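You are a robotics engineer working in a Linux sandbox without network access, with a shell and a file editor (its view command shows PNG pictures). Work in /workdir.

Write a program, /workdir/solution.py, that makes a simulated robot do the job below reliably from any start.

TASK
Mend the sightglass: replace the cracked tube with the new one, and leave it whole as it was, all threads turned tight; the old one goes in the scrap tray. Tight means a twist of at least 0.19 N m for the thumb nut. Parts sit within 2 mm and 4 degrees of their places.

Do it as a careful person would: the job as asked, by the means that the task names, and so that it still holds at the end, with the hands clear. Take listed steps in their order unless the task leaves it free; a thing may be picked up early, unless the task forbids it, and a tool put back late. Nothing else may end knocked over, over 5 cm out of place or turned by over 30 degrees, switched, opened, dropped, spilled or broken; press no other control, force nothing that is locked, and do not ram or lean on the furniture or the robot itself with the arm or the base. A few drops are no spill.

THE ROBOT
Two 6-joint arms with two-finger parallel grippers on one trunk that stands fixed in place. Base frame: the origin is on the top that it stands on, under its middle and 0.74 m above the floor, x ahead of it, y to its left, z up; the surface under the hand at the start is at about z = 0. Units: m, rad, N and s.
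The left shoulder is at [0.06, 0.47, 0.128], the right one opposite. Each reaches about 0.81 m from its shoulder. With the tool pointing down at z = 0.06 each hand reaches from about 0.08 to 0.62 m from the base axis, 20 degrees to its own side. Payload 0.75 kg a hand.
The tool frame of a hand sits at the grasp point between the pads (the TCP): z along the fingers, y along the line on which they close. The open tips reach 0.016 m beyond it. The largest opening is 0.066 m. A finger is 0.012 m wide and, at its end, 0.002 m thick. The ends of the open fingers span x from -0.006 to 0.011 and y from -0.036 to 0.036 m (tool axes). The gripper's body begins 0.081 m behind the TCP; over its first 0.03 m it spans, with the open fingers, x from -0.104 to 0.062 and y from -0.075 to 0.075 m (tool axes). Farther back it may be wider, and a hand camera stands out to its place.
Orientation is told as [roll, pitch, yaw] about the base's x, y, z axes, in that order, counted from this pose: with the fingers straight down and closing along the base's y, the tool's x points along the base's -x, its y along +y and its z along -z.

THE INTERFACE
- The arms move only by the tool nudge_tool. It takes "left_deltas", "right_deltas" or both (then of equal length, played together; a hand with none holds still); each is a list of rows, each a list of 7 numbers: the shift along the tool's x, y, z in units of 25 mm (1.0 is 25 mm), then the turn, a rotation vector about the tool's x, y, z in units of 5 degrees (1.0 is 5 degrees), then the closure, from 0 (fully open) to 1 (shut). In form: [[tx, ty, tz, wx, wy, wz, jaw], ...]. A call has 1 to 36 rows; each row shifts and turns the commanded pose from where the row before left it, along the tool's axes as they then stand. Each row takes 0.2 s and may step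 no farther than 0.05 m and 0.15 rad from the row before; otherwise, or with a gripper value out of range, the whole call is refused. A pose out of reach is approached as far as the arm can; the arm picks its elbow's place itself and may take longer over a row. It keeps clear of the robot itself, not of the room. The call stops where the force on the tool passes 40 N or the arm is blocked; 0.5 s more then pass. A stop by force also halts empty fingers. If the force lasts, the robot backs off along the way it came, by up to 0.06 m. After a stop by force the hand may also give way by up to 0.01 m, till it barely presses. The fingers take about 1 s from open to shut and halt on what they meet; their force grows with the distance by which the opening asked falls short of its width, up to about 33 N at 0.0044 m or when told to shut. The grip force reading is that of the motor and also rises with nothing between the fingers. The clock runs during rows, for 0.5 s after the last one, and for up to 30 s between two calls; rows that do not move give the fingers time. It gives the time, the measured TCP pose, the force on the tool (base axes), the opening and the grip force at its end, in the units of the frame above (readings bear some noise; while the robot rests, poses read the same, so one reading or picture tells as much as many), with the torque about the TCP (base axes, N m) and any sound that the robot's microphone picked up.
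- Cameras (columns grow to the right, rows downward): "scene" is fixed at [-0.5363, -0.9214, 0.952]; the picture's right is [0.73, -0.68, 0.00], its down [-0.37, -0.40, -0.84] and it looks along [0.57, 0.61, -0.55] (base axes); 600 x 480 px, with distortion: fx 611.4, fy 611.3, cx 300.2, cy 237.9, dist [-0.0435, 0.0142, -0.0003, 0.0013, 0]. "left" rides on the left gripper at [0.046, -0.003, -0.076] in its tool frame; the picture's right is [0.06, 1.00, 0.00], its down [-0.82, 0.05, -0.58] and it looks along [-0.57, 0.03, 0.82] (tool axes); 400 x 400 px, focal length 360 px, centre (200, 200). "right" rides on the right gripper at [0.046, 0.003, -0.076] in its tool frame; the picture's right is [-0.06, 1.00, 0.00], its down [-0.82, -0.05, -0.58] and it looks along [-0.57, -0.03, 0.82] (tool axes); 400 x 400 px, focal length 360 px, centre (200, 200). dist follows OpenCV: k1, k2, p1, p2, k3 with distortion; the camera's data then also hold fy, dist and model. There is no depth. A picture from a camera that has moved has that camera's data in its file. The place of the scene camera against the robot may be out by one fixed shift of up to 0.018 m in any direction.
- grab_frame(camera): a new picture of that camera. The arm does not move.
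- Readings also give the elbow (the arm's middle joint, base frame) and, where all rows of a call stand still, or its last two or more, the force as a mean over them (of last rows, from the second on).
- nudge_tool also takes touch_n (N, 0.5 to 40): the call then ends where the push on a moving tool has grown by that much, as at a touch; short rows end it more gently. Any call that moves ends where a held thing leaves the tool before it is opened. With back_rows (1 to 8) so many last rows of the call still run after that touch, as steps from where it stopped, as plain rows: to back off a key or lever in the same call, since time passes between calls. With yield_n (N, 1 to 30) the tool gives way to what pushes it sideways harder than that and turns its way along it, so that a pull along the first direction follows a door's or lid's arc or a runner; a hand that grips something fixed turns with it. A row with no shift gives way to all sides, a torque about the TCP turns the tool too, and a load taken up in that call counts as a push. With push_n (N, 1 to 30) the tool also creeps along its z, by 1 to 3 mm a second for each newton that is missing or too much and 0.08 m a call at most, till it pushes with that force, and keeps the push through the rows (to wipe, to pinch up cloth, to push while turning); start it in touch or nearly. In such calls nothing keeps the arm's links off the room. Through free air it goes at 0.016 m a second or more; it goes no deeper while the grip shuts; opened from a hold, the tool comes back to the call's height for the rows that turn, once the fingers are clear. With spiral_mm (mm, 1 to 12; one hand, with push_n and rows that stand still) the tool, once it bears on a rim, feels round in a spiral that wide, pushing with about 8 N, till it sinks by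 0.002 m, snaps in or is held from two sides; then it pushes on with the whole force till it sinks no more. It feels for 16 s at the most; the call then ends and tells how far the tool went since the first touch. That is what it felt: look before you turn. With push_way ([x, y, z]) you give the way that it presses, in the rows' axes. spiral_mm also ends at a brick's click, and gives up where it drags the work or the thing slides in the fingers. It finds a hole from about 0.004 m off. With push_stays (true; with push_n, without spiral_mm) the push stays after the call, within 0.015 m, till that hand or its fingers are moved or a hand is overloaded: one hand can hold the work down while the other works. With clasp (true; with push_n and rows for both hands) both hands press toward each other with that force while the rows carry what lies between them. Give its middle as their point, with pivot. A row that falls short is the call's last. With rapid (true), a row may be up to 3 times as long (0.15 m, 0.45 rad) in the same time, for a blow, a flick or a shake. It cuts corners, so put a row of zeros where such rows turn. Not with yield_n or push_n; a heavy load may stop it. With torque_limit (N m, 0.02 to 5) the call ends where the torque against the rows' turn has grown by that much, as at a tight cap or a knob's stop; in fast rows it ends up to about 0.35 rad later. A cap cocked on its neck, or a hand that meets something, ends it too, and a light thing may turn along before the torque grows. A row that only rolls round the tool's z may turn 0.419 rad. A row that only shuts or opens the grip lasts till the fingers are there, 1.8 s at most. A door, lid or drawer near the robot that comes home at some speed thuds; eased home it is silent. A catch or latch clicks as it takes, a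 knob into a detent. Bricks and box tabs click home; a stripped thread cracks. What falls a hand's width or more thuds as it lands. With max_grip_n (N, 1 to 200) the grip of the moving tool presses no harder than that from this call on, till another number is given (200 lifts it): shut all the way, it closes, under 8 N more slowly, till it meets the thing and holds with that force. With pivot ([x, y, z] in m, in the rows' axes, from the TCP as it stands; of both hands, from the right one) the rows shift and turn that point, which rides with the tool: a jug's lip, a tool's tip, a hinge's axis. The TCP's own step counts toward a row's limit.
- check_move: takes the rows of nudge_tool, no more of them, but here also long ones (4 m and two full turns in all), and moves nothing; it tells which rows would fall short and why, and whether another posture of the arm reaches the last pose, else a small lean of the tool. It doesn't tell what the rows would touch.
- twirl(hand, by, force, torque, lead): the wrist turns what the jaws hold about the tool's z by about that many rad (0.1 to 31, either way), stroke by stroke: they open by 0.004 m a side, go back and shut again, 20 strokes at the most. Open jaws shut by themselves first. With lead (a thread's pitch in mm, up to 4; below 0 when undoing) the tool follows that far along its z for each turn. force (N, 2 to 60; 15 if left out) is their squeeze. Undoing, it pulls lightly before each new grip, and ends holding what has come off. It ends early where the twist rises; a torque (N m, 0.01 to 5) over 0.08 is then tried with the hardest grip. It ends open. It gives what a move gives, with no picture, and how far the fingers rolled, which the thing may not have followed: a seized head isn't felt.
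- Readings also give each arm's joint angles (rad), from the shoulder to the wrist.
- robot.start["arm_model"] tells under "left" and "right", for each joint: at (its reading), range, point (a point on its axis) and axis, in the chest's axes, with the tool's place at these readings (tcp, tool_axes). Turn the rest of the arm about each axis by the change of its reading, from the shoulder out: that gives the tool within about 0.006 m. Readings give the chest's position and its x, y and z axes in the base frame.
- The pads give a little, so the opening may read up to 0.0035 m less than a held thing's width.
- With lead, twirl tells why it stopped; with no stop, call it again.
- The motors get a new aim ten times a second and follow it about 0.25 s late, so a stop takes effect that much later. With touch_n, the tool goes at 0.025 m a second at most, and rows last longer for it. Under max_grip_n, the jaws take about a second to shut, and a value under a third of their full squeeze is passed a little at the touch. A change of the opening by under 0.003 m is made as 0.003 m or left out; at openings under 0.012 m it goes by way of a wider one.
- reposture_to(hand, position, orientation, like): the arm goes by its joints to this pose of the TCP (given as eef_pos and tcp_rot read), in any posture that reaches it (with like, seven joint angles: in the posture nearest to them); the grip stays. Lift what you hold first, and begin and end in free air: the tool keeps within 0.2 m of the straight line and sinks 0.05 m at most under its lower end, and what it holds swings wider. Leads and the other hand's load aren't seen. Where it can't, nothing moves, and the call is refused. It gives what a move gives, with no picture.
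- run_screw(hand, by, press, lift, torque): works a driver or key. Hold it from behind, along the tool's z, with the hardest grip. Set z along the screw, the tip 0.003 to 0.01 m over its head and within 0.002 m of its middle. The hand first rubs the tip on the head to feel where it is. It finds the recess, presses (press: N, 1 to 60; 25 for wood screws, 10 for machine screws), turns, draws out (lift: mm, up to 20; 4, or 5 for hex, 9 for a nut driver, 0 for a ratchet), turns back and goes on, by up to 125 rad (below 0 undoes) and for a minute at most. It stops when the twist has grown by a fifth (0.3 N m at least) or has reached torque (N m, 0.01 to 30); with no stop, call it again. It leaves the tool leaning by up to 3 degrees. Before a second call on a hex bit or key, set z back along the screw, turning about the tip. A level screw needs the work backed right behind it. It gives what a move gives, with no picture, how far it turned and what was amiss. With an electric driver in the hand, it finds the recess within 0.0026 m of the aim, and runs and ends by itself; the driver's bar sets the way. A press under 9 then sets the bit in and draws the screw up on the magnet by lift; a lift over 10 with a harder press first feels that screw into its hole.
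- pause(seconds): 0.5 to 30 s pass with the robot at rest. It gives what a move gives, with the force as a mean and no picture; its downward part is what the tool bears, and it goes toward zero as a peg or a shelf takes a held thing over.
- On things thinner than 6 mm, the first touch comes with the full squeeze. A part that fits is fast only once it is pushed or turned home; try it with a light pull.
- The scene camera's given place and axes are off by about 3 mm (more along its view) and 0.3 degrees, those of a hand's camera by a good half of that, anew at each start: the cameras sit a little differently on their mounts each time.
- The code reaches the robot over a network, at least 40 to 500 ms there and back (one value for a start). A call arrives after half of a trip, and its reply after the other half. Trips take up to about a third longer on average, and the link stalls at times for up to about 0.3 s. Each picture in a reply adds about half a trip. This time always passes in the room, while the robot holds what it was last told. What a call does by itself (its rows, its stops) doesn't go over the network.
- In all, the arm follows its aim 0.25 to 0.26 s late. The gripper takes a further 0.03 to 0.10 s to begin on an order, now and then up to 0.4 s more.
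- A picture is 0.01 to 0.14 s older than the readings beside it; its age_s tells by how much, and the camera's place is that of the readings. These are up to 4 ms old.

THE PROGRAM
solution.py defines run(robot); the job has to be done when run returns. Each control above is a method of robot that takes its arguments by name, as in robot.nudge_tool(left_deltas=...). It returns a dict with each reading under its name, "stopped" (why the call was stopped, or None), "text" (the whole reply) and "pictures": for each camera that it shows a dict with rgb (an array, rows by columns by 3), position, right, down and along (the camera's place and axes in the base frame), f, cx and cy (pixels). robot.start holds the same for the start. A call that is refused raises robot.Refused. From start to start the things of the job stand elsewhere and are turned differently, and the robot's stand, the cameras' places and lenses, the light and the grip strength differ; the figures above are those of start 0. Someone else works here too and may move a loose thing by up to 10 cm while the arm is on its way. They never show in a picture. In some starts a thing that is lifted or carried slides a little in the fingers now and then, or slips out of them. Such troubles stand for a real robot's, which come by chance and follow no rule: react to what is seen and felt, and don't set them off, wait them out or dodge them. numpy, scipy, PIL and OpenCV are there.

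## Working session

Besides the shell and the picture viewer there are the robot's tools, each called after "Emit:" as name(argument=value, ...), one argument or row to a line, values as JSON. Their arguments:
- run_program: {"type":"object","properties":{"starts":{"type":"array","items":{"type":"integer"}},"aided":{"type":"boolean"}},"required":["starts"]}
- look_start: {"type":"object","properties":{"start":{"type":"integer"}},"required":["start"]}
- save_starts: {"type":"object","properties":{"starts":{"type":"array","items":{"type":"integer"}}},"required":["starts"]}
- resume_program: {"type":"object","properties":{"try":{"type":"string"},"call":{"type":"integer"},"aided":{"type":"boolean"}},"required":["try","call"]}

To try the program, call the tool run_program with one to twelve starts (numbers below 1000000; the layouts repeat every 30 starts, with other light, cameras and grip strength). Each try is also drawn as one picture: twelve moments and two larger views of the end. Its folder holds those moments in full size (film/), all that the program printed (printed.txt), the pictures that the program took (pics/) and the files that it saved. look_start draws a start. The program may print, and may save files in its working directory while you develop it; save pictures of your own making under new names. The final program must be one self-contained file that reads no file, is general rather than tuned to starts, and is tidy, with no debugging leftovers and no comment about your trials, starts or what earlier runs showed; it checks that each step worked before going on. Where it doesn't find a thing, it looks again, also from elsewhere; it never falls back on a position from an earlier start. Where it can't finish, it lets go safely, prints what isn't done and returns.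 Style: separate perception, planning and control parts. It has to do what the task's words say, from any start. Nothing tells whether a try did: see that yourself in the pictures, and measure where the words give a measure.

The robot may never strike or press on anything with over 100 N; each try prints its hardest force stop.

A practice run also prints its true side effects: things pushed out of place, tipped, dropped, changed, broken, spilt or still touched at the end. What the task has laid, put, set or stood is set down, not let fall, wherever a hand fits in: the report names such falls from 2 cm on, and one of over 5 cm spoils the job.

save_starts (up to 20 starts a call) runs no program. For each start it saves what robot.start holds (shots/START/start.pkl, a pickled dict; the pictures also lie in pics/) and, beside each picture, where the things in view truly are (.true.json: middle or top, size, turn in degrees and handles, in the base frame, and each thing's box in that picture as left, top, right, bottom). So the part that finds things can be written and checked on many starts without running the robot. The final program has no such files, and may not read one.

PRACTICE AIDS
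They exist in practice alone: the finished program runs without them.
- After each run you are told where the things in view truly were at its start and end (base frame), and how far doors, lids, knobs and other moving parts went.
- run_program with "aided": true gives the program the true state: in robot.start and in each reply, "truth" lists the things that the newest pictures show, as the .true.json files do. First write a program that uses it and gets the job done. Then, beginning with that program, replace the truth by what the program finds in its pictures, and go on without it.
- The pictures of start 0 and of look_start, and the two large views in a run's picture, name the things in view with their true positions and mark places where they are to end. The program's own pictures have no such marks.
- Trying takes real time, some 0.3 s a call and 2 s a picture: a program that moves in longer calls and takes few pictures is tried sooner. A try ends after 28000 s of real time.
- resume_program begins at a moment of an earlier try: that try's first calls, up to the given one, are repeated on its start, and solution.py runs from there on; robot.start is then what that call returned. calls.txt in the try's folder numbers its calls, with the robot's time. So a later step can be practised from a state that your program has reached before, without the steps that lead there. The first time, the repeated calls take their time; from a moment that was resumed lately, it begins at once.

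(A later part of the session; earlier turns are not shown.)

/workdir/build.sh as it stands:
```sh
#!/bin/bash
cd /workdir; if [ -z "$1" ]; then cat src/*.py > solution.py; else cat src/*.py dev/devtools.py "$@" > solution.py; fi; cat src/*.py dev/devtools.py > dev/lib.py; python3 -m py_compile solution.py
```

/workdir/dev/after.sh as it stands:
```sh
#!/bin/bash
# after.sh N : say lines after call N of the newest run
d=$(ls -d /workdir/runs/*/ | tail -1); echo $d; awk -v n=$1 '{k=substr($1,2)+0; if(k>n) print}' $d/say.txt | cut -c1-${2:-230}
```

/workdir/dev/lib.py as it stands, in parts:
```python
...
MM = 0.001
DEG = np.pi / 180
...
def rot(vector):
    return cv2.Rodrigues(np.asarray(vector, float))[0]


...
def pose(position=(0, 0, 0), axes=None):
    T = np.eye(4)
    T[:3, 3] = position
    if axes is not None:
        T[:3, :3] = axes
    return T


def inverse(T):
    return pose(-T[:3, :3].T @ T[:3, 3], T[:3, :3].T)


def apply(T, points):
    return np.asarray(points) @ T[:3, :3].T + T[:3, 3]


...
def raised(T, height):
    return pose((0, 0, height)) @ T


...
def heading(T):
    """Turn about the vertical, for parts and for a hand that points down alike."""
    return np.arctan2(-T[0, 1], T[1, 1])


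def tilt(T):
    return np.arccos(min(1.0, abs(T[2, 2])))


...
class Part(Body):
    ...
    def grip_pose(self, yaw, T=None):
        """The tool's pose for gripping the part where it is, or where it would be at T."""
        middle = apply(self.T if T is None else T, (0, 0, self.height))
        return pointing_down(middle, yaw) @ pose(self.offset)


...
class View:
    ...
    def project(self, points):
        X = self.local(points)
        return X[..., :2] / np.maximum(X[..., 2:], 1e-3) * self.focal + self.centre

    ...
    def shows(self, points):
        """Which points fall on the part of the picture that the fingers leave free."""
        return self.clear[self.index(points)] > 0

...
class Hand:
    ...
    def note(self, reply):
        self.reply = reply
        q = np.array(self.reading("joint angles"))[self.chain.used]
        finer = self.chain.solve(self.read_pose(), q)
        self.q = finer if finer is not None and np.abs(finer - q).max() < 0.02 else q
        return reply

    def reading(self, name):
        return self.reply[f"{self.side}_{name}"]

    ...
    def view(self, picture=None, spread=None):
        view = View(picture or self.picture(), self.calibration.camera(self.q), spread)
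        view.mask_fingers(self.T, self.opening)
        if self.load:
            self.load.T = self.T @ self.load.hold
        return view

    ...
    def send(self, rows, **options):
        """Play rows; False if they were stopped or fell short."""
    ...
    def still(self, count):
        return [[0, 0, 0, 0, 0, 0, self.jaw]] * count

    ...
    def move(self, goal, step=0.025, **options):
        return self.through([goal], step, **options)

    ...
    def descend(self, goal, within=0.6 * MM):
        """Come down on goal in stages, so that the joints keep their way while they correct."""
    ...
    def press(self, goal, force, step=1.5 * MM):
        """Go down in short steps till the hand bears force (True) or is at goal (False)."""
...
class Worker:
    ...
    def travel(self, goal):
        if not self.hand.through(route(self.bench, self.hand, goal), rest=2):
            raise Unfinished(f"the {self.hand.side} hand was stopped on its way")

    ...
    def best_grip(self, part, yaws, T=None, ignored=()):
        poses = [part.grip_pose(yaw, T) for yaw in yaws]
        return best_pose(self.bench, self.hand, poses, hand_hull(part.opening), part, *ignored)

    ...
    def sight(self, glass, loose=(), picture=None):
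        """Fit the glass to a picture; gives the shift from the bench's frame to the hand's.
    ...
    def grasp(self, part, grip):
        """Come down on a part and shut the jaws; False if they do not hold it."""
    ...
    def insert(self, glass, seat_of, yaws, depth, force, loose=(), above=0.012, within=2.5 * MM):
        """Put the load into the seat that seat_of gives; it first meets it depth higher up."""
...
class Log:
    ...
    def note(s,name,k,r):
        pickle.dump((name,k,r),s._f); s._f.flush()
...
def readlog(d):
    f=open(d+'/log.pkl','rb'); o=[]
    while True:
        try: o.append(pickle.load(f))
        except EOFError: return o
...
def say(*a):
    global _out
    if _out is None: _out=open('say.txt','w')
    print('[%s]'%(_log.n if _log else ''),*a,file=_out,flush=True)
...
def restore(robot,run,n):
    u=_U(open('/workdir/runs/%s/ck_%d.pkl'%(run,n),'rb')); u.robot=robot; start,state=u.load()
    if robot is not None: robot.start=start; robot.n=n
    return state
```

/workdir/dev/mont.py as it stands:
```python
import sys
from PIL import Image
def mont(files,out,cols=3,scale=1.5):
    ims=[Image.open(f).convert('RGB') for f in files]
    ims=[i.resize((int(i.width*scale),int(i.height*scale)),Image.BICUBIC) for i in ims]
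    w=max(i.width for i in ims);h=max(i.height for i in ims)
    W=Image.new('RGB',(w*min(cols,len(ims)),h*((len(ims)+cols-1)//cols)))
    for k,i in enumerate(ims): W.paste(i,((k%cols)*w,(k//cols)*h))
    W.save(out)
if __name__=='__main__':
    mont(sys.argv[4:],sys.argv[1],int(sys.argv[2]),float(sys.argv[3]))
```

View /tmp/m.jpg

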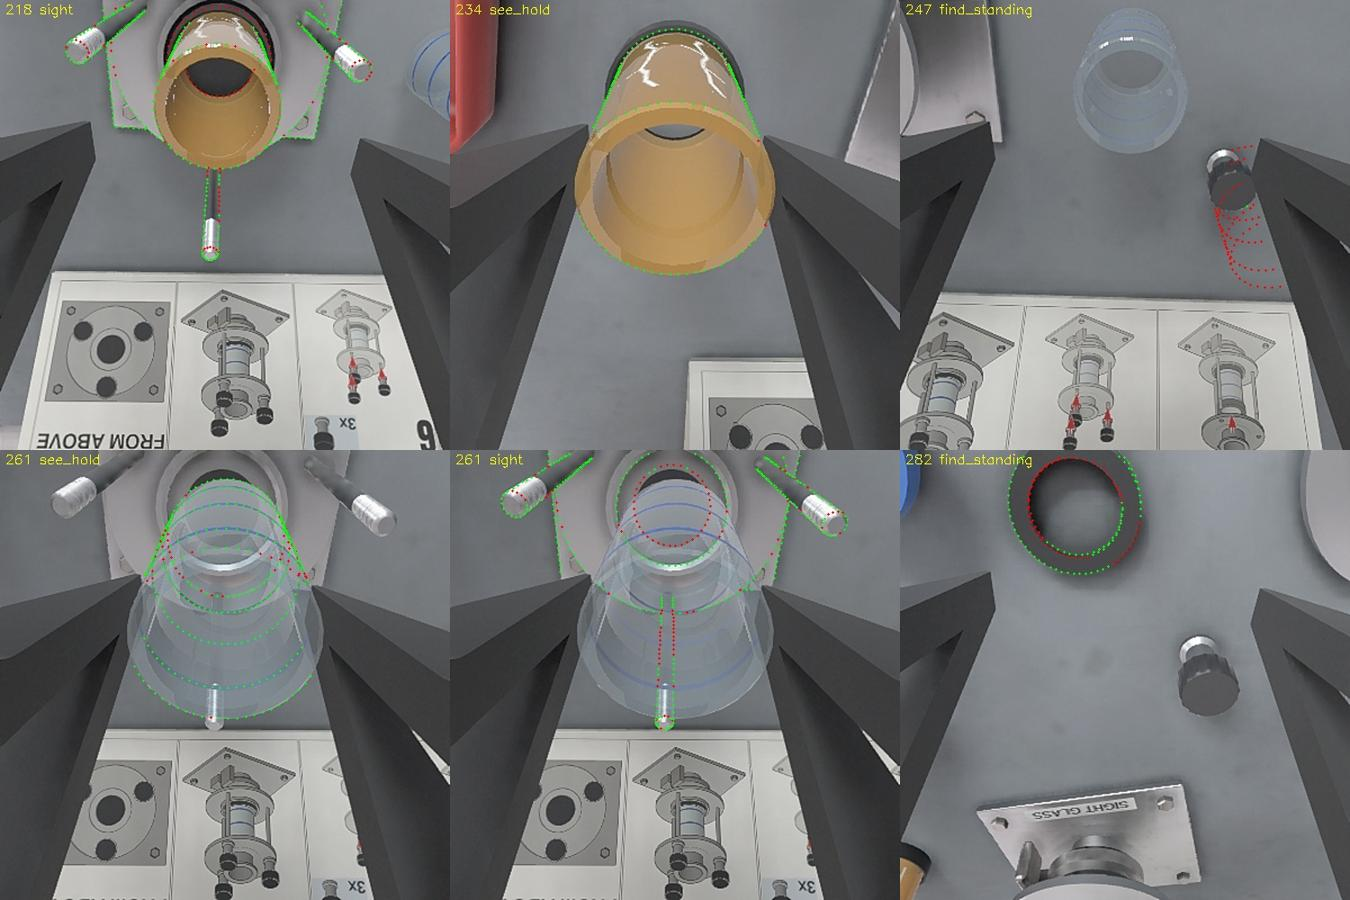

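```bash
cd /workdir && cat > /tmp/a.py <<'E'
import sys,glob; sys.path.insert(0,'dev')
from lib import *
for d in sorted(glob.glob('runs/*')):
    try: L=readlog(d)
    except Exception as e: continue
    last=None
    for n,(name,k,r) in enumerate(L):
        T=r.get('truth',[]) or []
        c=[t for t in T if t['name']=='cracked tube' and 'centre' in t]
        if c and (0.063<c[0]['foot_top_z'][0]<0.14):
            s=[(t['centre'],t['foot_top_z'],t['tilt']) for t in T if 'seal' in t['name'] and 'centre' in t and t['tilt']<90]
            print(d,n,c[0]['centre'],c[0]['foot_top_z'][0],c[0]['tilt'],s, r.get('left_width'))
L=readlog('runs/028_start2')
for n in range(226,234):
    name,k,r=L[n]; print(n,r.get('left_eef_pos'),r.get('left_contact_force'),[(t['centre'],t['foot_top_z'],t['tilt']) for t in r['truth'] if 'seal' in t['name'] or 'crack' in t['name']])
print([t for t in L[231][2]['truth'] if 'seal' in t['name'] or 'crack' in t['name']])
E
python3 /tmp/a.py | cut -c1-700; ls *.png *.jpg dev/*.png dev/*.jpg 2>/dev/null | head
```

```text
runs/012_start2 230 [0.17, 0.108, 0.104] 0.066 1 [([0.171, 0.108, 0.068], [0.062, 0.074], 1)] 0.0465
runs/012_start2 231 [0.17, 0.109, 0.104] 0.066 1 [([0.171, 0.108, 0.068], [0.062, 0.074], 1)] None
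runs/012_start2 232 [0.171, 0.109, 0.11] 0.071 1 [([0.172, 0.109, 0.074], [0.067, 0.08], 2)] 0.0465
runs/012_start2 233 [0.171, 0.109, 0.11] 0.072 1 [([0.172, 0.109, 0.074], [0.067, 0.08], 2)] None
runs/012_start2 234 [0.171, 0.11, 0.125] 0.087 1 [([0.17, 0.11, 0.064], [0.058, 0.069], 0)] 0.0465
runs/012_start2 235 [0.171, 0.11, 0.125] 0.087 1 [([0.17, 0.11, 0.064], [0.058, 0.069], 0)] None
runs/012_start2 236 [0.171, 0.111, 0.146] 0.107 1 [([0.17, 0.11, 0.064], [0.058, 0.069], 0)] 0.0465
runs/012_start2 237 [0.171, 0.111, 0.146] 0.107 1 [([0.17, 0.11, 0.064], [0.058, 0.069], 0)] None
runs/013_start2 230 [0.171, 0.11, 0.102] 0.064 0 [([0.171, 0.11, 0.066], [0.061, 0.072], 1)] 0.0469
runs/013_start2 231 [0.171, 0.11, 0.102] 0.064 0 [([0.171, 0.11, 0.066], [0.061, 0.072], 1)] None
runs/013_start2 232 [0.17, 0.11, 0.11] 0.071 0 [([0.171, 0.11, 0.064], [0.058, 0.069], 0)] 0.0469
runs/013_start2 233 [0.17, 0.11, 0.11] 0.071 0 [([0.171, 0.11, 0.064], [0.058, 0.069], 0)] None
runs/013_start2 234 [0.17, 0.111, 0.125] 0.086 0 [([0.171, 0.11, 0.064], [0.058, 0.069], 0)] 0.0469
runs/013_start2 235 [0.17, 0.111, 0.125] 0.086 0 [([0.171, 0.11, 0.064], [0.058, 0.069], 0)] None
runs/013_start2 236 [0.17, 0.11, 0.144] 0.106 0 [([0.171, 0.11, 0.064], [0.058, 0.069], 0)] 0.0469
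runs/013_start2 237 [0.17, 0.11, 0.144] 0.106 0 [([0.171, 0.11, 0.064], [0.058, 0.069], 0)] None
runs/013_start2 238 [0.169, 0.111, 0.156] 0.118 0 [([0.171, 0.11, 0.064], [0.058, 0.069], 0)] 0.0469
runs/013_start2 239 [0.267, 0.261, 0.158] 0.12 1 [([0.171, 0.11, 0.064], [0.058, 0.069], 0)] 0.0469
runs/014_start2 254 [0.167, 0.108, 0.103] 0.064 2 [([0.166, 0.108, 0.068], [0.061, 0.074], 2)] 0.0497
runs/014_start2 255 [0.167, 0.108, 0.103] 0.064 2 [([0.166, 0.108, 0.068], [0.061, 0.074], 2)] None
runs/014_start2 304 [0.171, 0.111, 0.104] 0.065 2 [([0.171, 0.111, 0.064], [0.058, 0.069], 0)] 0.007
runs/014_start2 305 [0.171, 0.111, 0.104] 0.065 2 [([0.171, 0.111, 0.064], [0.058, 0.069], 0)] None
runs/015_start2 233 [0.17, 0.108, 0.103] 0.064 2 [([0.17, 0.108, 0.064], [0.058, 0.069], 0)] 0.0465
runs/015_start2 234 [0.17, 0.108, 0.104] 0.065 1 [([0.17, 0.108, 0.064], [0.058, 0.071], 2)] 0.0465
runs/015_start2 235 [0.169, 0.111, 0.104] 0.066 1 [([0.17, 0.109, 0.064], [0.058, 0.069], 0)] 0.0465
runs/015_start2 236 [0.169, 0.111, 0.104] 0.066 1 [([0.17, 0.109, 0.064], [0.058, 0.069], 0)] 0.0465
runs/015_start2 237 [0.169, 0.111, 0.104] 0.066 1 [([0.17, 0.109, 0.064], [0.058, 0.069], 0)] None
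runs/016_start2 231 [0.169, 0.112, 0.102] 0.064 1 [([0.17, 0.112, 0.064], [0.058, 0.069], 0)] 0.0469
runs/016_start2 232 [0.169, 0.11, 0.104] 0.066 1 [([0.17, 0.11, 0.064], [0.058, 0.069], 0)] 0.0469
runs/016_start2 233 [0.169, 0.11, 0.104] 0.066 1 [([0.17, 0.11, 0.064], [0.058, 0.069], 0)] None
runs/028_start2 229 [0.17, 0.109, 0.106] 0.068 0 [([0.17, 0.11, 0.07], [0.065, 0.076], 0)] 0.043
runs/028_start2 230 [0.17, 0.109, 0.11] 0.072 0 [([0.17, 0.109, 0.075], [0.069, 0.081], 0)] 0.043
runs/028_start2 231 [0.17, 0.11, 0.114] 0.076 0 [([0.17, 0.11, 0.079], [0.073, 0.084], 0)] 0.043
runs/028_start2 232 [0.17, 0.11, 0.114] 0.076 0 [([0.17, 0.11, 0.079], [0.073, 0.084], 0)] None
226 [0.1667, 0.1043, 0.1327] [-0.8, -0.9, -5.3] [([0.17, 0.11, 0.063], [0.058, 0.069], 0), ([0.17, 0.11, 0.099], [0.061, 0.137], 0)]
227 [0.1672, 0.104, 0.1335] [0.5, -2.2, -0.3] [([0.17, 0.11, 0.064], [0.058, 0.07], 0), ([0.17, 0.11, 0.099], [0.061, 0.138], 0)]
228 [0.167, 0.1052, 0.135] [-0.5, -0.9, -7.3] [([0.17, 0.111, 0.066], [0.06, 0.071], 0), ([0.17, 0.111, 0.101], [0.063, 0.139], 0)]
229 [0.1673, 0.1037, 0.1398] [1.2, -0.8, -6.5] [([0.17, 0.11, 0.07], [0.065, 0.076], 0), ([0.17, 0.109, 0.106], [0.068, 0.144], 0)]
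230 [0.167, 0.1035, 0.1442] [0.7, -1.0, -6.3] [([0.17, 0.109, 0.075], [0.069, 0.081], 0), ([0.17, 0.109, 0.11], [0.072, 0.148], 0)]
231 [0.1666, 0.1046, 0.1479] [0.4, -1.0, -6.2] [([0.17, 0.11, 0.079], [0.073, 0.084], 0), ([0.17, 0.11, 0.114], [0.076, 0.152], 0)]
232 None None [([0.17, 0.11, 0.079], [0.073, 0.084], 0), ([0.17, 0.11, 0.114], [0.076, 0.152], 0)]
233 [0.157, -0.0548, 0.1114] [0.6, -6.0, 3.5] [([0.162, -0.049, 0.043], [0.038, 0.049], 0), ([0.161, -0.049, 0.079], [0.04, 0.117], 0)]
[{'name': 'rubber seal', 'centre': [0.17, 0.11, 0.079], 'size': [0.05, 0.05, 0.011], 'yaw': -90.0, 'tilt': 0, 'foot_top_z': [0.073, 0.084]}, {'name': 'cracked tube', 'centre': [0.17, 0.11, 0.114], 'size': [0.044, 0.044, 0.076], 'yaw': -90.0, 'tilt': 0, 'foot_top_z': [0.076, 0.152]}]
```

```bash
cd /workdir && ls runs/028_start2/pics | head -50 | tr '\n' ' '; ls /tmp/*.png /tmp/*.jpg | tr '\n' ' '; python3 - <<'E'
import cv2,glob
im=cv2.imread('start0/pics/000_scene.png'); print(im.shape)
E
```

```text
000_left.json 000_left.png 000_right.json 000_right.png 000_scene.json 000_scene.png 003_left.json 003_left.png 005_left.json 005_left.png 008_left.json 008_left.png 010_left.json 010_left.png 013_left.json 013_left.png 015_left.json 015_left.png 018_left.json 018_left.png 020_left.json 020_left.png 023_left.json 023_left.png 024_scene.json 024_scene.png 027_left.json 027_left.png 070_left.json 070_left.png 085_left.json 085_left.png 130_left.json 130_left.png 143_left.json 143_left.png 181_left.json 181_left.png 194_left.json 194_left.png 210_left.json 210_left.png 226_left.json 226_left.png 239_left.json 239_left.png 256_left.json 256_left.png 273_left.json 273_left.png /tmp/c.png /tmp/m.jpg /tmp/m.png /tmp/m2.png /tmp/o.png (480, 600, 3)
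```

```bash
cd /workdir && cat > /tmp/a.py <<'E'
import sys,glob; sys.path.insert(0,'dev')
from lib import *
# mosaic of the leaflet from all hand pictures of a run, choosing the closest view per pixel
L=readlog('runs/028_start2')
job,_=restore(None,'028_start2',279)
T=job.leaflet.T
half,front,ridge,top=.21,-.096,.055,.265
W,H=1500,1100
u,v=np.meshgrid(np.linspace(-1.05,1.05,W),np.linspace(1.03,-.03,H))
P=apply(T,np.stack([u*half,front+v*(ridge-front),v*top],-1))
best=np.full((H,W),9.);out=np.zeros((H,W,3),np.uint8)
h=job.left.hand
for name,k,r in L:
    if name=='nudge_tool': h.note(r)
    if name=='grab_frame' and k['camera']=='left':
        h.load=None
        vw=h.view(r['pictures']['left']); px=vw.project(P).astype(np.float32)
        d=np.linalg.norm(P-vw.T[:3,3],axis=-1); ok=vw.shows(P)&(d<best)&(px[...,1]>200)
        im=cv2.remap(vw.rgb,px[...,0],px[...,1],cv2.INTER_CUBIC); out[ok]=im[ok]; best[ok]=d[ok]
cv2.imwrite('/tmp/m.jpg',out[...,::-1])
E
python3 /tmp/a.py
```

```text
(no output)
```

View /tmp/m.jpg

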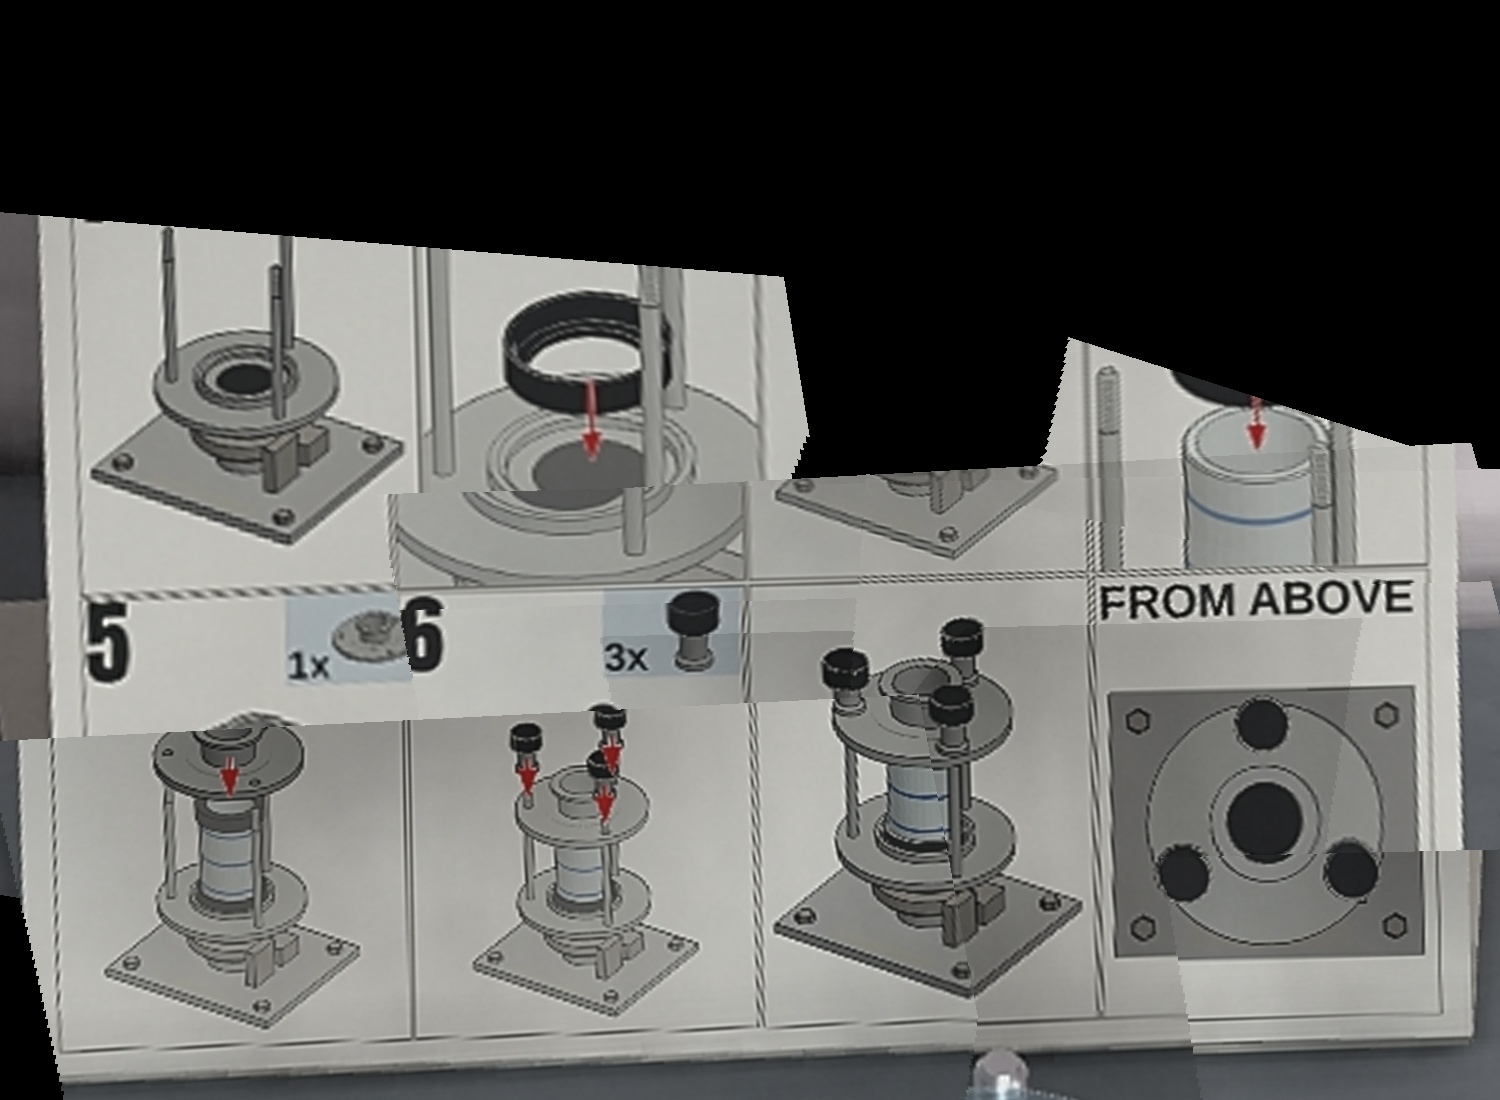

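```bash
cd /workdir && cat > /tmp/r.py <<'E'
def st(robot,h,tag):
    L=[t for t in robot.truth if 'centre' in t and (t['name']=='cracked tube' or ('seal' in t['name'] and t['tilt']<90))]
    say(tag,'p',h.T[:3,3]*1e3,'w%.1f'%(h.opening*1e3),'F',h.reading('contact_force'),'Tz',h.reading('ft_torque')[2],[(t['centre'][:2],t['foot_top_z'][0],t['yaw'],t['tilt']) for t in L])
def run(robot):
    global _log
    robot=_log=Log(robot)
    job,k=restore(robot,'028_start2',215)
    w=job.left; h=w.hand; glass=job.glass; part=glass.tube
    grip=w.best_grip(part,glass.rod_yaws,ignored=[glass.tube,glass.upper_seal]); h.jaw=0
    w.travel(raised(grip,.06)); part.T=w.sight(glass,[part])@part.T
    st(robot,h,'before')
    w.grasp(part,part.grip_pose(heading(grip))); st(robot,h,'gripped')
    T0=h.T
    for z in (3,7,11):
        h.move(raised(T0,z*MM),rest=2); st(robot,h,'lift')
    h.send(h.still(20)); st(robot,h,'wait')
    for a in (1,-2,1):
        h.send([[0,0,0,0,0,a*1.0,1]]+h.still(1)); st(robot,h,'twist')
    for amp in (.1,.2,.3):
        h.send([[0,0,-amp,0,0,0,1],[0,0,amp,0,0,0,1]]*3+h.still(1),rapid=True); st(robot,h,'shake')
    h.descend(raised(T0,4*MM)); h.press(raised(T0,-3*MM),5); st(robot,h,'down')
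    for a in [.6]*6+[-.6]*12+[.6]*6:
        h.send([[0,0,0,0,0,a,1]]+h.still(1)); st(robot,h,'twist')
    for z in (3,7,11):
        h.move(raised(T0,z*MM),rest=2); st(robot,h,'lift')
E
./build.sh dev/trace.py /tmp/r.py
```

```text
(no output)
```

Emit:
resume_program(
  try="028_start2",
  call=215,
  aided=true,
)

```text
start 2: the program ran to its end; ended at 481 s after 56 calls; force stops 0; side effects: sg tube old is still touched; picture: runs/029_start2/film.png
truly, at the start (base frame, m): new tube middle [0.177, 0.252, 0.038], turned 138.0 degrees; top flange middle [0.17, 0.11, 0.152], turned -90.0 degrees; thumb nut middle [0.214, 0.11, 0.164], turned -90.0 degrees; thumb nut middle [0.148, 0.148, 0.164], turned -90.0 degrees; thumb nut middle [0.148, 0.072, 0.164], turned -90.0 degrees; cracked tube middle [0.17, 0.11, 0.099], turned -90.0 degrees; scrap tray top [0.119, -0.193, 0.004], turned -103.0 degrees; leaflet middle [0.454, 0.189, 0.133], turned -87.0 degrees
truly, at the end (base frame, m):
```

```bash
cd /workdir && dev/after.sh 0 200 | head -70; sed -n '213,218p' runs/028_start2/calls.txt | cut -c1-150
```

```text
/workdir/runs/029_start2/
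[218]   fit sight b:0.69/268 lower_s:0.12/42 cracked:0.84/101 view[-0.18  0.05 -0.13  0.06  0.03  0.05] body[-0.56  0.06  0.36  0.05  0.15  0.  ]
[218] before p [159.31 110.21 195.9 ] w65.8 F [-2.8, 4.9, -2.6] Tz 0.01 [([0.17, 0.11], 0.058, -90.0, 0), ([0.17, 0.11], 0.061, -90.0, 0)]
[223] descend  True t421 p [160.82 108.02 135.83] yaw-0 miss [-0.15  0.05 -0.69 -0.11  0.02 -0.29] w55.6 Fz3 Tz0.01 
[224] grasp ['cracked tube'] True t422 p [160.91 108.12 135.53] yaw-0  w43.0 Fz8 Tz0.00 TRUE [0.17, 0.11] foot 0.061 tilt 0
[224] gripped p [160.91 108.12 135.53] w43.0 F [-1.2, -0.3, 7.5] Tz 0.0 [([0.17, 0.11], 0.058, -90.0, 0), ([0.17, 0.11], 0.061, -90.0, 0)]
[225] lift p [160.58 108.59 137.09] w43.0 F [0.2, -1.7, -5.7] Tz 0.03 [([0.169, 0.111], 0.059, -90.0, 0), ([0.169, 0.111], 0.062, -90.0, 0)]
[226] lift p [161.26 108.73 139.85] w43.0 F [0.7, -0.2, -7.0] Tz -0.01 [([0.17, 0.111], 0.062, -90.0, 0), ([0.17, 0.111], 0.065, -90.0, 0)]
[227] lift p [160.43 108.09 147.11] w43.0 F [1.1, -2.2, -5.5] Tz -0.01 [([0.17, 0.11], 0.07, -90.0, 0), ([0.169, 0.11], 0.073, -90.0, 0)]
[228] wait p [160.44 107.61 148.68] w43.0 F [1.1, -3.4, -4.1] Tz -0.04 [([0.17, 0.109], 0.071, -90.0, 0), ([0.17, 0.109], 0.074, -90.0, 0)]
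[229] twist p [160.4  107.68 149.09] w43.0 F [-0.6, 0.3, -4.8] Tz 0.0 [([0.17, 0.109], 0.071, -95.0, 0), ([0.17, 0.109], 0.074, -95.0, 0)]
[230] twist p [160.46 107.35 149.48] w43.0 F [1.0, -5.7, -2.7] Tz -0.01 [([0.17, 0.109], 0.072, -86.0, 0), ([0.17, 0.109], 0.075, -86.0, 0)]
[231] twist p [160.43 107.32 149.89] w43.0 F [0.8, -0.7, -4.9] Tz 0.02 [([0.17, 0.109], 0.072, -90.0, 0), ([0.169, 0.109], 0.075, -90.0, 0)]
[232] shake p [160.22 107.52 150.79] w43.0 F [1.4, -3.1, -2.2] Tz 0.0 [([0.169, 0.109], 0.073, -90.0, 0), ([0.169, 0.109], 0.076, -90.0, 0)]
[233] shake p [160.21 107.73 151.88] w43.0 F [1.3, -4.4, -2.8] Tz -0.01 [([0.169, 0.109], 0.074, -90.0, 0), ([0.169, 0.109], 0.077, -90.0, 0)]
[234] shake p [160.51 106.83 153.17] w43.0 F [0.6, -4.7, -0.6] Tz 0.04 [([0.17, 0.108], 0.075, -91.0, 1), ([0.17, 0.108], 0.078, -91.0, 1)]
[239] descend  True t446 p [161.08 108.03 139.33] yaw-0 miss [ 0.17 -0.09 -0.21 -0.12  0.   -0.02] w43.0 Fz-4 Tz0.00 TRUE [0.17, 0.11] foot 0.065 tilt 0
[244] press  True t452 p [161.13 107.63 135.5 ] yaw-0 miss [ 0.22 -0.49  2.97 -0.34 -0.14 -0.11] w43.0 Fz12 Tz-0.04 TRUE [0.17, 0.109] foot 0.061 tilt 0
[244] down p [161.13 107.63 135.5 ] w43.0 F [0.3, 0.1, 11.5] Tz -0.04 [([0.17, 0.109], 0.058, -90.0, 0), ([0.17, 0.109], 0.061, -90.0, 0)]
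[245] twist p [160.82 107.62 135.4 ] w43.0 F [-1.6, -1.2, 12.5] Tz 0.19 [([0.17, 0.109], 0.058, -92.0, 0), ([0.17, 0.109], 0.061, -92.0, 0)]
[246] twist p [162.21 107.5  135.78] w43.0 F [-0.4, -2.0, 16.1] Tz 0.52 [([0.17, 0.11], 0.058, -94.0, 1), ([0.171, 0.109], 0.061, -94.0, 1)]
[247] twist p [163.78 107.55 135.69] w43.0 F [2.0, 1.4, 8.1] Tz 0.5 [([0.171, 0.11], 0.058, -96.0, 2), ([0.172, 0.11], 0.061, -96.0, 2)]
[248] twist p [165.46 107.84 135.94] w43.0 F [4.3, -1.6, 13.5] Tz 0.64 [([0.171, 0.11], 0.058, -97.0, 2), ([0.173, 0.11], 0.061, -99.0, 3)]
[249] twist p [166.22 108.08 135.96] w43.0 F [3.1, -0.6, 14.4] Tz 0.61 [([0.171, 0.111], 0.058, -99.0, 1), ([0.173, 0.111], 0.061, -102.0, 4)]
[250] twist p [164.81 107.81 135.83] w43.0 F [0.9, 5.1, 8.0] Tz 0.18 [([0.17, 0.111], 0.058, -104.0, 1), ([0.172, 0.11], 0.061, -106.0, 3)]
[251] twist p [164.32 107.82 135.75] w43.0 F [-0.3, 7.4, 6.0] Tz -0.34 [([0.17, 0.111], 0.058, -103.0, 0), ([0.172, 0.11], 0.06, -105.0, 3)]
[252] twist p [163.63 108.43 135.84] w42.7 F [2.1, 3.8, 14.3] Tz -0.74 [([0.17, 0.111], 0.058, -103.0, 0), ([0.171, 0.111], 0.061, -104.0, 3)]
[253] twist p [162.34 109.26 136.06] w42.7 F [-0.9, 11.1, 14.1] Tz -1.08 [([0.17, 0.111], 0.058, -103.0, 1), ([0.171, 0.111], 0.061, -102.0, 1)]
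[254] twist p [161.65 109.98 136.16] w42.7 F [-1.8, 16.7, 12.9] Tz -1.36 [([0.17, 0.111], 0.058, -102.0, 1), ([0.17, 0.112], 0.062, -100.0, 1)]
[255] twist p [160.16 110.68 136.08] w42.7 F [-4.2, 19.4, 13.5] Tz -1.67 [([0.17, 0.111], 0.058, -101.0, 1), ([0.17, 0.112], 0.061, -99.0, 2)]
[256] twist p [158.89 111.43 136.26] w42.7 F [-2.6, 16.6, 15.9] Tz -1.87 [([0.17, 0.111], 0.058, -100.0, 1), ([0.169, 0.113], 0.06, -97.0, 3)]
[257]   !! stopped in row 2 (left hand): the arm was blocked (hand on something outside); the commanded pose is now the measured one ['stops so far: 1']
[257] twist p [157.99 111.93 136.38] w43.0 F [-0.3, -3.7, 1.0] Tz 0.02 [([0.17, 0.111], 0.058, -99.0, 1), ([0.168, 0.113], 0.06, -97.0, 4)]
[258]   !!  ['stops so far: 1']
[258] twist p [157.69 112.05 136.48] w43.0 F [-1.2, 3.4, 5.7] Tz -0.61 [([0.17, 0.111], 0.058, -99.0, 1), ([0.168, 0.113], 0.06, -96.0, 4)]
[259]   !!  ['stops so far: 1']
[259] twist p [157.1  112.26 136.8 ] w43.0 F [-3.3, 10.2, -0.9] Tz -1.14 [([0.17, 0.111], 0.057, -98.0, 2), ([0.168, 0.113], 0.06, -95.0, 5)]
[260]   !!  ['stops so far: 1']
[260] twist p [156.71 112.48 136.98] w43.0 F [1.2, 3.2, 6.7] Tz -1.56 [([0.17, 0.111], 0.057, -98.0, 3), ([0.168, 0.113], 0.06, -95.0, 5)]
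[261]   !! stopped in row 2 (left hand): the arm was blocked (hand on something outside); the commanded pose is now the measured one ['stops so far: 2']
[261] twist p [156.91 112.48 137.08] w43.0 F [0.9, -2.8, 3.5] Tz -0.03 [([0.17, 0.111], 0.057, -97.0, 2), ([0.168, 0.113], 0.06, -95.0, 5)]
[262]   !!  ['stops so far: 2']
[262] twist p [156.81 112.58 137.08] w43.0 F [0.8, 0.7, 1.1] Tz -0.66 [([0.17, 0.111], 0.058, -97.0, 2), ([0.168, 0.114], 0.06, -94.0, 5)]
[263]   !!  ['stops so far: 2']
[263] twist p [156.8  112.57 137.09] w43.0 F [0.2, -2.0, 1.6] Tz -0.02 [([0.17, 0.111], 0.058, -97.0, 2), ([0.168, 0.114], 0.06, -95.0, 5)]
[264]   !!  ['stops so far: 2']
[264] twist p [157.2  112.58 137.05] w43.0 F [0.9, -3.4, 1.4] Tz 0.05 [([0.17, 0.111], 0.058, -97.0, 0), ([0.168, 0.113], 0.06, -97.0, 5)]
[265]   !!  ['stops so far: 2']
[265] twist p [156.77 112.76 137.07] w43.0 F [1.1, -1.1, -0.2] Tz -0.04 [([0.17, 0.111], 0.058, -98.0, 0), ([0.168, 0.113], 0.06, -100.0, 5)]
[266]   !!  ['stops so far: 2']
[266] twist p [156.25 112.83 136.98] w43.0 F [-0.3, 3.1, -2.7] Tz 0.03 [([0.17, 0.111], 0.058, -99.0, 1), ([0.167, 0.113], 0.06, -103.0, 5)]
[267]   !!  ['stops so far: 2']
[267] twist p [156.12 112.71 137.1 ] w43.0 F [0.5, -1.8, 1.2] Tz 0.04 [([0.17, 0.111], 0.058, -100.0, 1), ([0.167, 0.113], 0.06, -106.0, 5)]
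[268]   !!  ['stops so far: 2']
[268] twist p [156.2  112.69 137.09] w43.0 F [0.5, 1.9, -1.3] Tz 0.03 [([0.169, 0.111], 0.058, -101.0, 0), ([0.167, 0.113], 0.06, -109.0, 5)]
[269]   !!  ['stops so far: 2']
[269] lift p [160.55 108.32 142.93] w43.0 F [-3.6, 8.7, -1.9] Tz -0.03 [([0.17, 0.109], 0.058, -99.0, 0), ([0.171, 0.109], 0.066, -92.0, 5)]
[270]   !!  ['stops so far: 2']
[270] lift p [161.46 106.24 142.66] w43.0 F [-3.0, 9.3, -2.6] Tz -0.02 [([0.17, 0.109], 0.058, -99.0, 0), ([0.172, 0.107], 0.066, -91.0, 5)]
[271]   !!  ['stops so far: 2']
[271] lift p [160.65 106.93 146.49] w43.0 F [1.1, -1.8, -6.3] Tz 0.02 [([0.17, 0.109], 0.058, -99.0, 0), ([0.172, 0.108], 0.07, -91.0, 5)]
213 405.3 s nudge_tool
214 406.5 s nudge_tool
215 408.1 s nudge_tool
216 408.2 s check_move
217 413.3 s nudge_tool
218 413.4 s grab_frame
```

```bash
cd /workdir && cat > /tmp/h.py <<'E'
def st(robot,h,tag):
    L=[t for t in robot.truth if 'centre' in t and (t['name']=='cracked tube' or ('seal' in t['name'] and t['tilt']<90))]
    say(tag,'p',h.T[:3,3]*1e3,'tilt%.1f'%(tilt(h.T)/DEG),'w%.1f'%(h.opening*1e3),'F',h.reading('contact_force'),[(t['centre'][:2],t['foot_top_z'][0],t['yaw'],t['tilt']) for t in L])
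E
cat > /tmp/r.py <<'E'
def run(robot):
    global _log
    robot=_log=Log(robot)
    job,k=restore(robot,'028_start2',215)
    w=job.left; h=w.hand; glass=job.glass; part=glass.tube
    grip=w.best_grip(part,glass.rod_yaws,ignored=[glass.tube,glass.upper_seal]); h.jaw=0
    w.travel(raised(grip,.06)); part.T=w.sight(glass,[part])@part.T
    w.grasp(part,part.grip_pose(heading(grip))); st(robot,h,'gripped')
    T0=h.T
    for ang in (0,1.5,3,5,0,0):
        h.press(raised(T0,-3*MM),6); st(robot,h,'pressed')
        P=pose((-.022,0,.075))
        if ang:
            for f in (.33,.66,1):
                h.move(raised(T0@P@pose(axes=rot((0,f*ang*DEG,0)))@inverse(P),-1.5*MM),rest=2); h.pressing=True; st(robot,h,'rock %g'%ang)
        T1=h.T
        for z in (4,10):
            h.move(raised(T1,z*MM),rest=2); st(robot,h,'lift')
        h.move(raised(T0,14*MM),rest=2); st(robot,h,'upright')
        h.descend(raised(T0,4*MM))
E
./build.sh dev/trace.py /tmp/h.py /tmp/r.py
```

```text
(no output)
```

Emit:
resume_program(
  try="028_start2",
  call=215,
  aided=true,
)

```text
start 2: the program ran to its end; ended at 533 s after 97 calls; force stops 0; side effects: sg tube old is still touched; picture: runs/030_start2/film.png
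truly, at the start (base frame, m): new tube middle [0.177, 0.252, 0.038], turned 138.0 degrees; top flange middle [0.17, 0.11, 0.152], turned -90.0 degrees; thumb nut middle [0.214, 0.11, 0.164], turned -90.0 degrees; thumb nut middle [0.148, 0.148, 0.164], turned -90.0 degrees; thumb nut middle [0.148, 0.072, 0.164], turned -90.0 degrees; cracked tube middle [0.17, 0.11, 0.099], turned -90.0 degrees; scrap tray top [0.119, -0.193, 0.004], turned -103.0 degrees; leaflet middle [0.454, 0.189, 0.133], turned -87.0 degrees
truly, at the end (base frame, m):
```

```bash
cd /workdir && dev/after.sh 0 200 | grep -v 'descend\|press ' | head -70
```

```text
/workdir/runs/030_start2/
[218]   fit sight b:0.70/262 lower_s:0.15/41 cracked:0.83/101 view[-0.24  0.08 -0.21  0.07  0.    0.01] body[-0.52 -0.01  0.4   0.02  0.09  0.  ]
[226] grasp ['cracked tube'] True t425 p [160.87 107.99 137.79] yaw-0  w43.0 Fz-0 Tz-0.05 
[226] gripped p [160.87 107.99 137.79] tilt0.4 w43.0 F [1.0, -4.4, -0.2] []
[228] pressed p [161.38 107.69 137.37] tilt0.3 w43.0 F [0.8, 1.8, 12.6] []
[229] lift p [161.13 108.1  141.41] tilt0.5 w43.0 F [0.7, -1.2, -4.1] []
[230] lift p [160.91 107.92 144.82] tilt0.6 w43.0 F [-0.7, -1.9, -6.4] []
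[231] upright p [160.84 109.04 153.11] tilt0.6 w43.0 F [0.4, -1.5, -5.5] []
[239] pressed p [161.67 109.09 137.56] tilt0.3 w43.0 F [0.7, -1.9, 16.8] []
[240] rock 1.5 p [162.06 108.65 137.8 ] tilt0.5 w43.0 F [-2.3, 6.1, 6.8] []
[241] rock 1.5 p [162.82 108.66 137.77] tilt1.1 w43.0 F [-3.0, 7.8, -0.6] []
[242] rock 1.5 p [163.48 108.6  138.05] tilt1.7 w43.0 F [-2.2, 7.8, -1.9] []
[243] lift p [162.96 109.5  139.77] tilt1.8 w43.0 F [0.4, -2.3, -8.1] []
[244] lift p [163.   109.54 148.75] tilt1.8 w43.0 F [-0.6, -1.5, -5.7] []
[245] upright p [161.04 107.53 153.02] tilt0.7 w43.0 F [1.0, -0.5, -6.1] []
[258] pressed p [160.18 108.18 137.5 ] tilt0.5 w43.0 F [0.6, -2.8, 17.7] []
[259] rock 3 p [161.8  108.13 137.85] tilt1.7 w43.0 F [-3.4, 9.7, -0.1] []
[260] rock 3 p [162.65 107.94 138.25] tilt2.4 w43.0 F [-4.9, 8.4, 0.7] []
[261] rock 3 p [163.9  108.   138.59] tilt3.4 w43.0 F [-3.1, 8.1, 1.0] []
[262] lift p [164.27 109.19 140.1 ] tilt3.5 w43.0 F [1.1, -4.1, -6.1] []
[263] lift p [164.31 109.04 148.92] tilt3.5 w43.0 F [0.6, 0.8, -6.2] []
[264] upright p [160.67 107.48 153.07] tilt0.4 w43.0 F [1.6, -5.0, -2.1] []
[272] pressed p [161.78 107.48 137.38] tilt0.3 w43.0 F [0.9, -2.6, 12.6] []
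[273] rock 5 p [163.58 107.97 137.78] tilt1.9 w43.0 F [-2.4, 8.7, 0.1] []
[274] rock 5 p [165.88 108.35 138.69] tilt3.5 w43.0 F [-2.6, 8.9, 1.8] []
[275] rock 5 p [168.38 108.1  139.58] tilt5.4 w43.0 F [-3.0, 7.6, 1.3] []
[276] lift p [167.47 109.1  140.53] tilt5.6 w43.0 F [0.1, 0.1, -6.2] []
[277] lift p [168.61 108.56 150.37] tilt5.4 w43.0 F [0.1, -0.7, -6.1] []
[278] upright p [160.88 106.47 152.96] tilt0.5 w43.0 F [4.4, -11.4, 1.0] []
[285] pressed p [161.39 108.1  137.45] tilt0.2 w43.0 F [2.2, -7.3, 16.2] []
[286] lift p [161.17 108.7  138.77] tilt0.3 w43.0 F [-0.5, -0.5, -7.2] []
[287] lift p [161.2  107.55 147.68] tilt0.3 w43.0 F [-0.2, -1.1, -6.8] []
[288] upright p [160.36 107.76 153.09] tilt0.5 w43.0 F [-0.3, -1.0, -6.6] []
[301] pressed p [161.09 106.59 137.57] tilt0.6 w43.0 F [0.5, -2.9, 14.2] []
[302] lift p [161.25 106.42 143.35] tilt0.6 w43.0 F [0.8, -4.6, -2.6] []
[303] lift p [161.31 105.85 148.46] tilt0.5 w43.0 F [-1.0, -1.2, -4.9] []
[304] upright p [160.57 107.56 152.49] tilt0.5 w43.0 F [-0.7, -0.7, -6.3] []
```

```bash
cd /workdir && sed -i "s/h.move(raised(T0,14\*MM),rest=2); st(robot,h,'upright')/h.move(raised(T0,22*MM),rest=2); st(robot,h,'upright'); cv2.imwrite('up%d.png'%robot.n,cv2.resize(h.picture()['rgb'][:200,100:300,::-1],None,fx=2,fy=2))/" /tmp/r.py && ./build.sh dev/trace.py /tmp/h.py /tmp/r.py
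```

```text
(no output)
```

Emit:
resume_program(
  try="028_start2",
  call=215,
  aided=true,
)

```text
start 2: the program ran to its end; ended at 532 s after 102 calls; force stops 0; side effects: sg tube old is still touched; picture: runs/031_start2/film.png
truly, at the start (base frame, m): new tube middle [0.177, 0.252, 0.038], turned 138.0 degrees; top flange middle [0.17, 0.11, 0.152], turned -90.0 degrees; thumb nut middle [0.214, 0.11, 0.164], turned -90.0 degrees; thumb nut middle [0.148, 0.148, 0.164], turned -90.0 degrees; thumb nut middle [0.148, 0.072, 0.164], turned -90.0 degrees; cracked tube middle [0.17, 0.11, 0.099], turned -90.0 degrees; scrap tray top [0.119, -0.193, 0.004], turned -103.0 degrees; leaflet middle [0.454, 0.189, 0.133], turned -87.0 degrees
truly, at the end (base frame, m):
```

```bash
cd /workdir && dev/after.sh 0 200 | grep 'upright\|gripped'; python3 dev/mont.py /tmp/m.jpg 3 1 runs/031_start2/up*.png
```

```text
[224] gripped p [160.81 107.72 135.05] tilt0.2 w43.0 F [-0.5, -0.1, 7.7] []
[228] upright p [160.35 107.84 158.02] tilt0.2 w43.0 F [-0.4, -2.0, -6.2] []
[245] upright p [160.04 107.44 158.84] tilt0.1 w43.0 F [0.3, -0.4, -6.9] []
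[261] upright p [162.12 108.09 158.26] tilt0.2 w43.0 F [0.4, -1.6, -7.8] []
[277] upright p [161.82 108.   159.15] tilt0.2 w43.0 F [1.6, -4.3, -4.1] []
[294] upright p [161.34 108.12 158.22] tilt0.2 w43.0 F [-0.9, -0.1, -7.0] []
[312] upright p [160.83 109.02 157.55] tilt0.3 w43.0 F [-0.2, -0.9, -5.9] []
```

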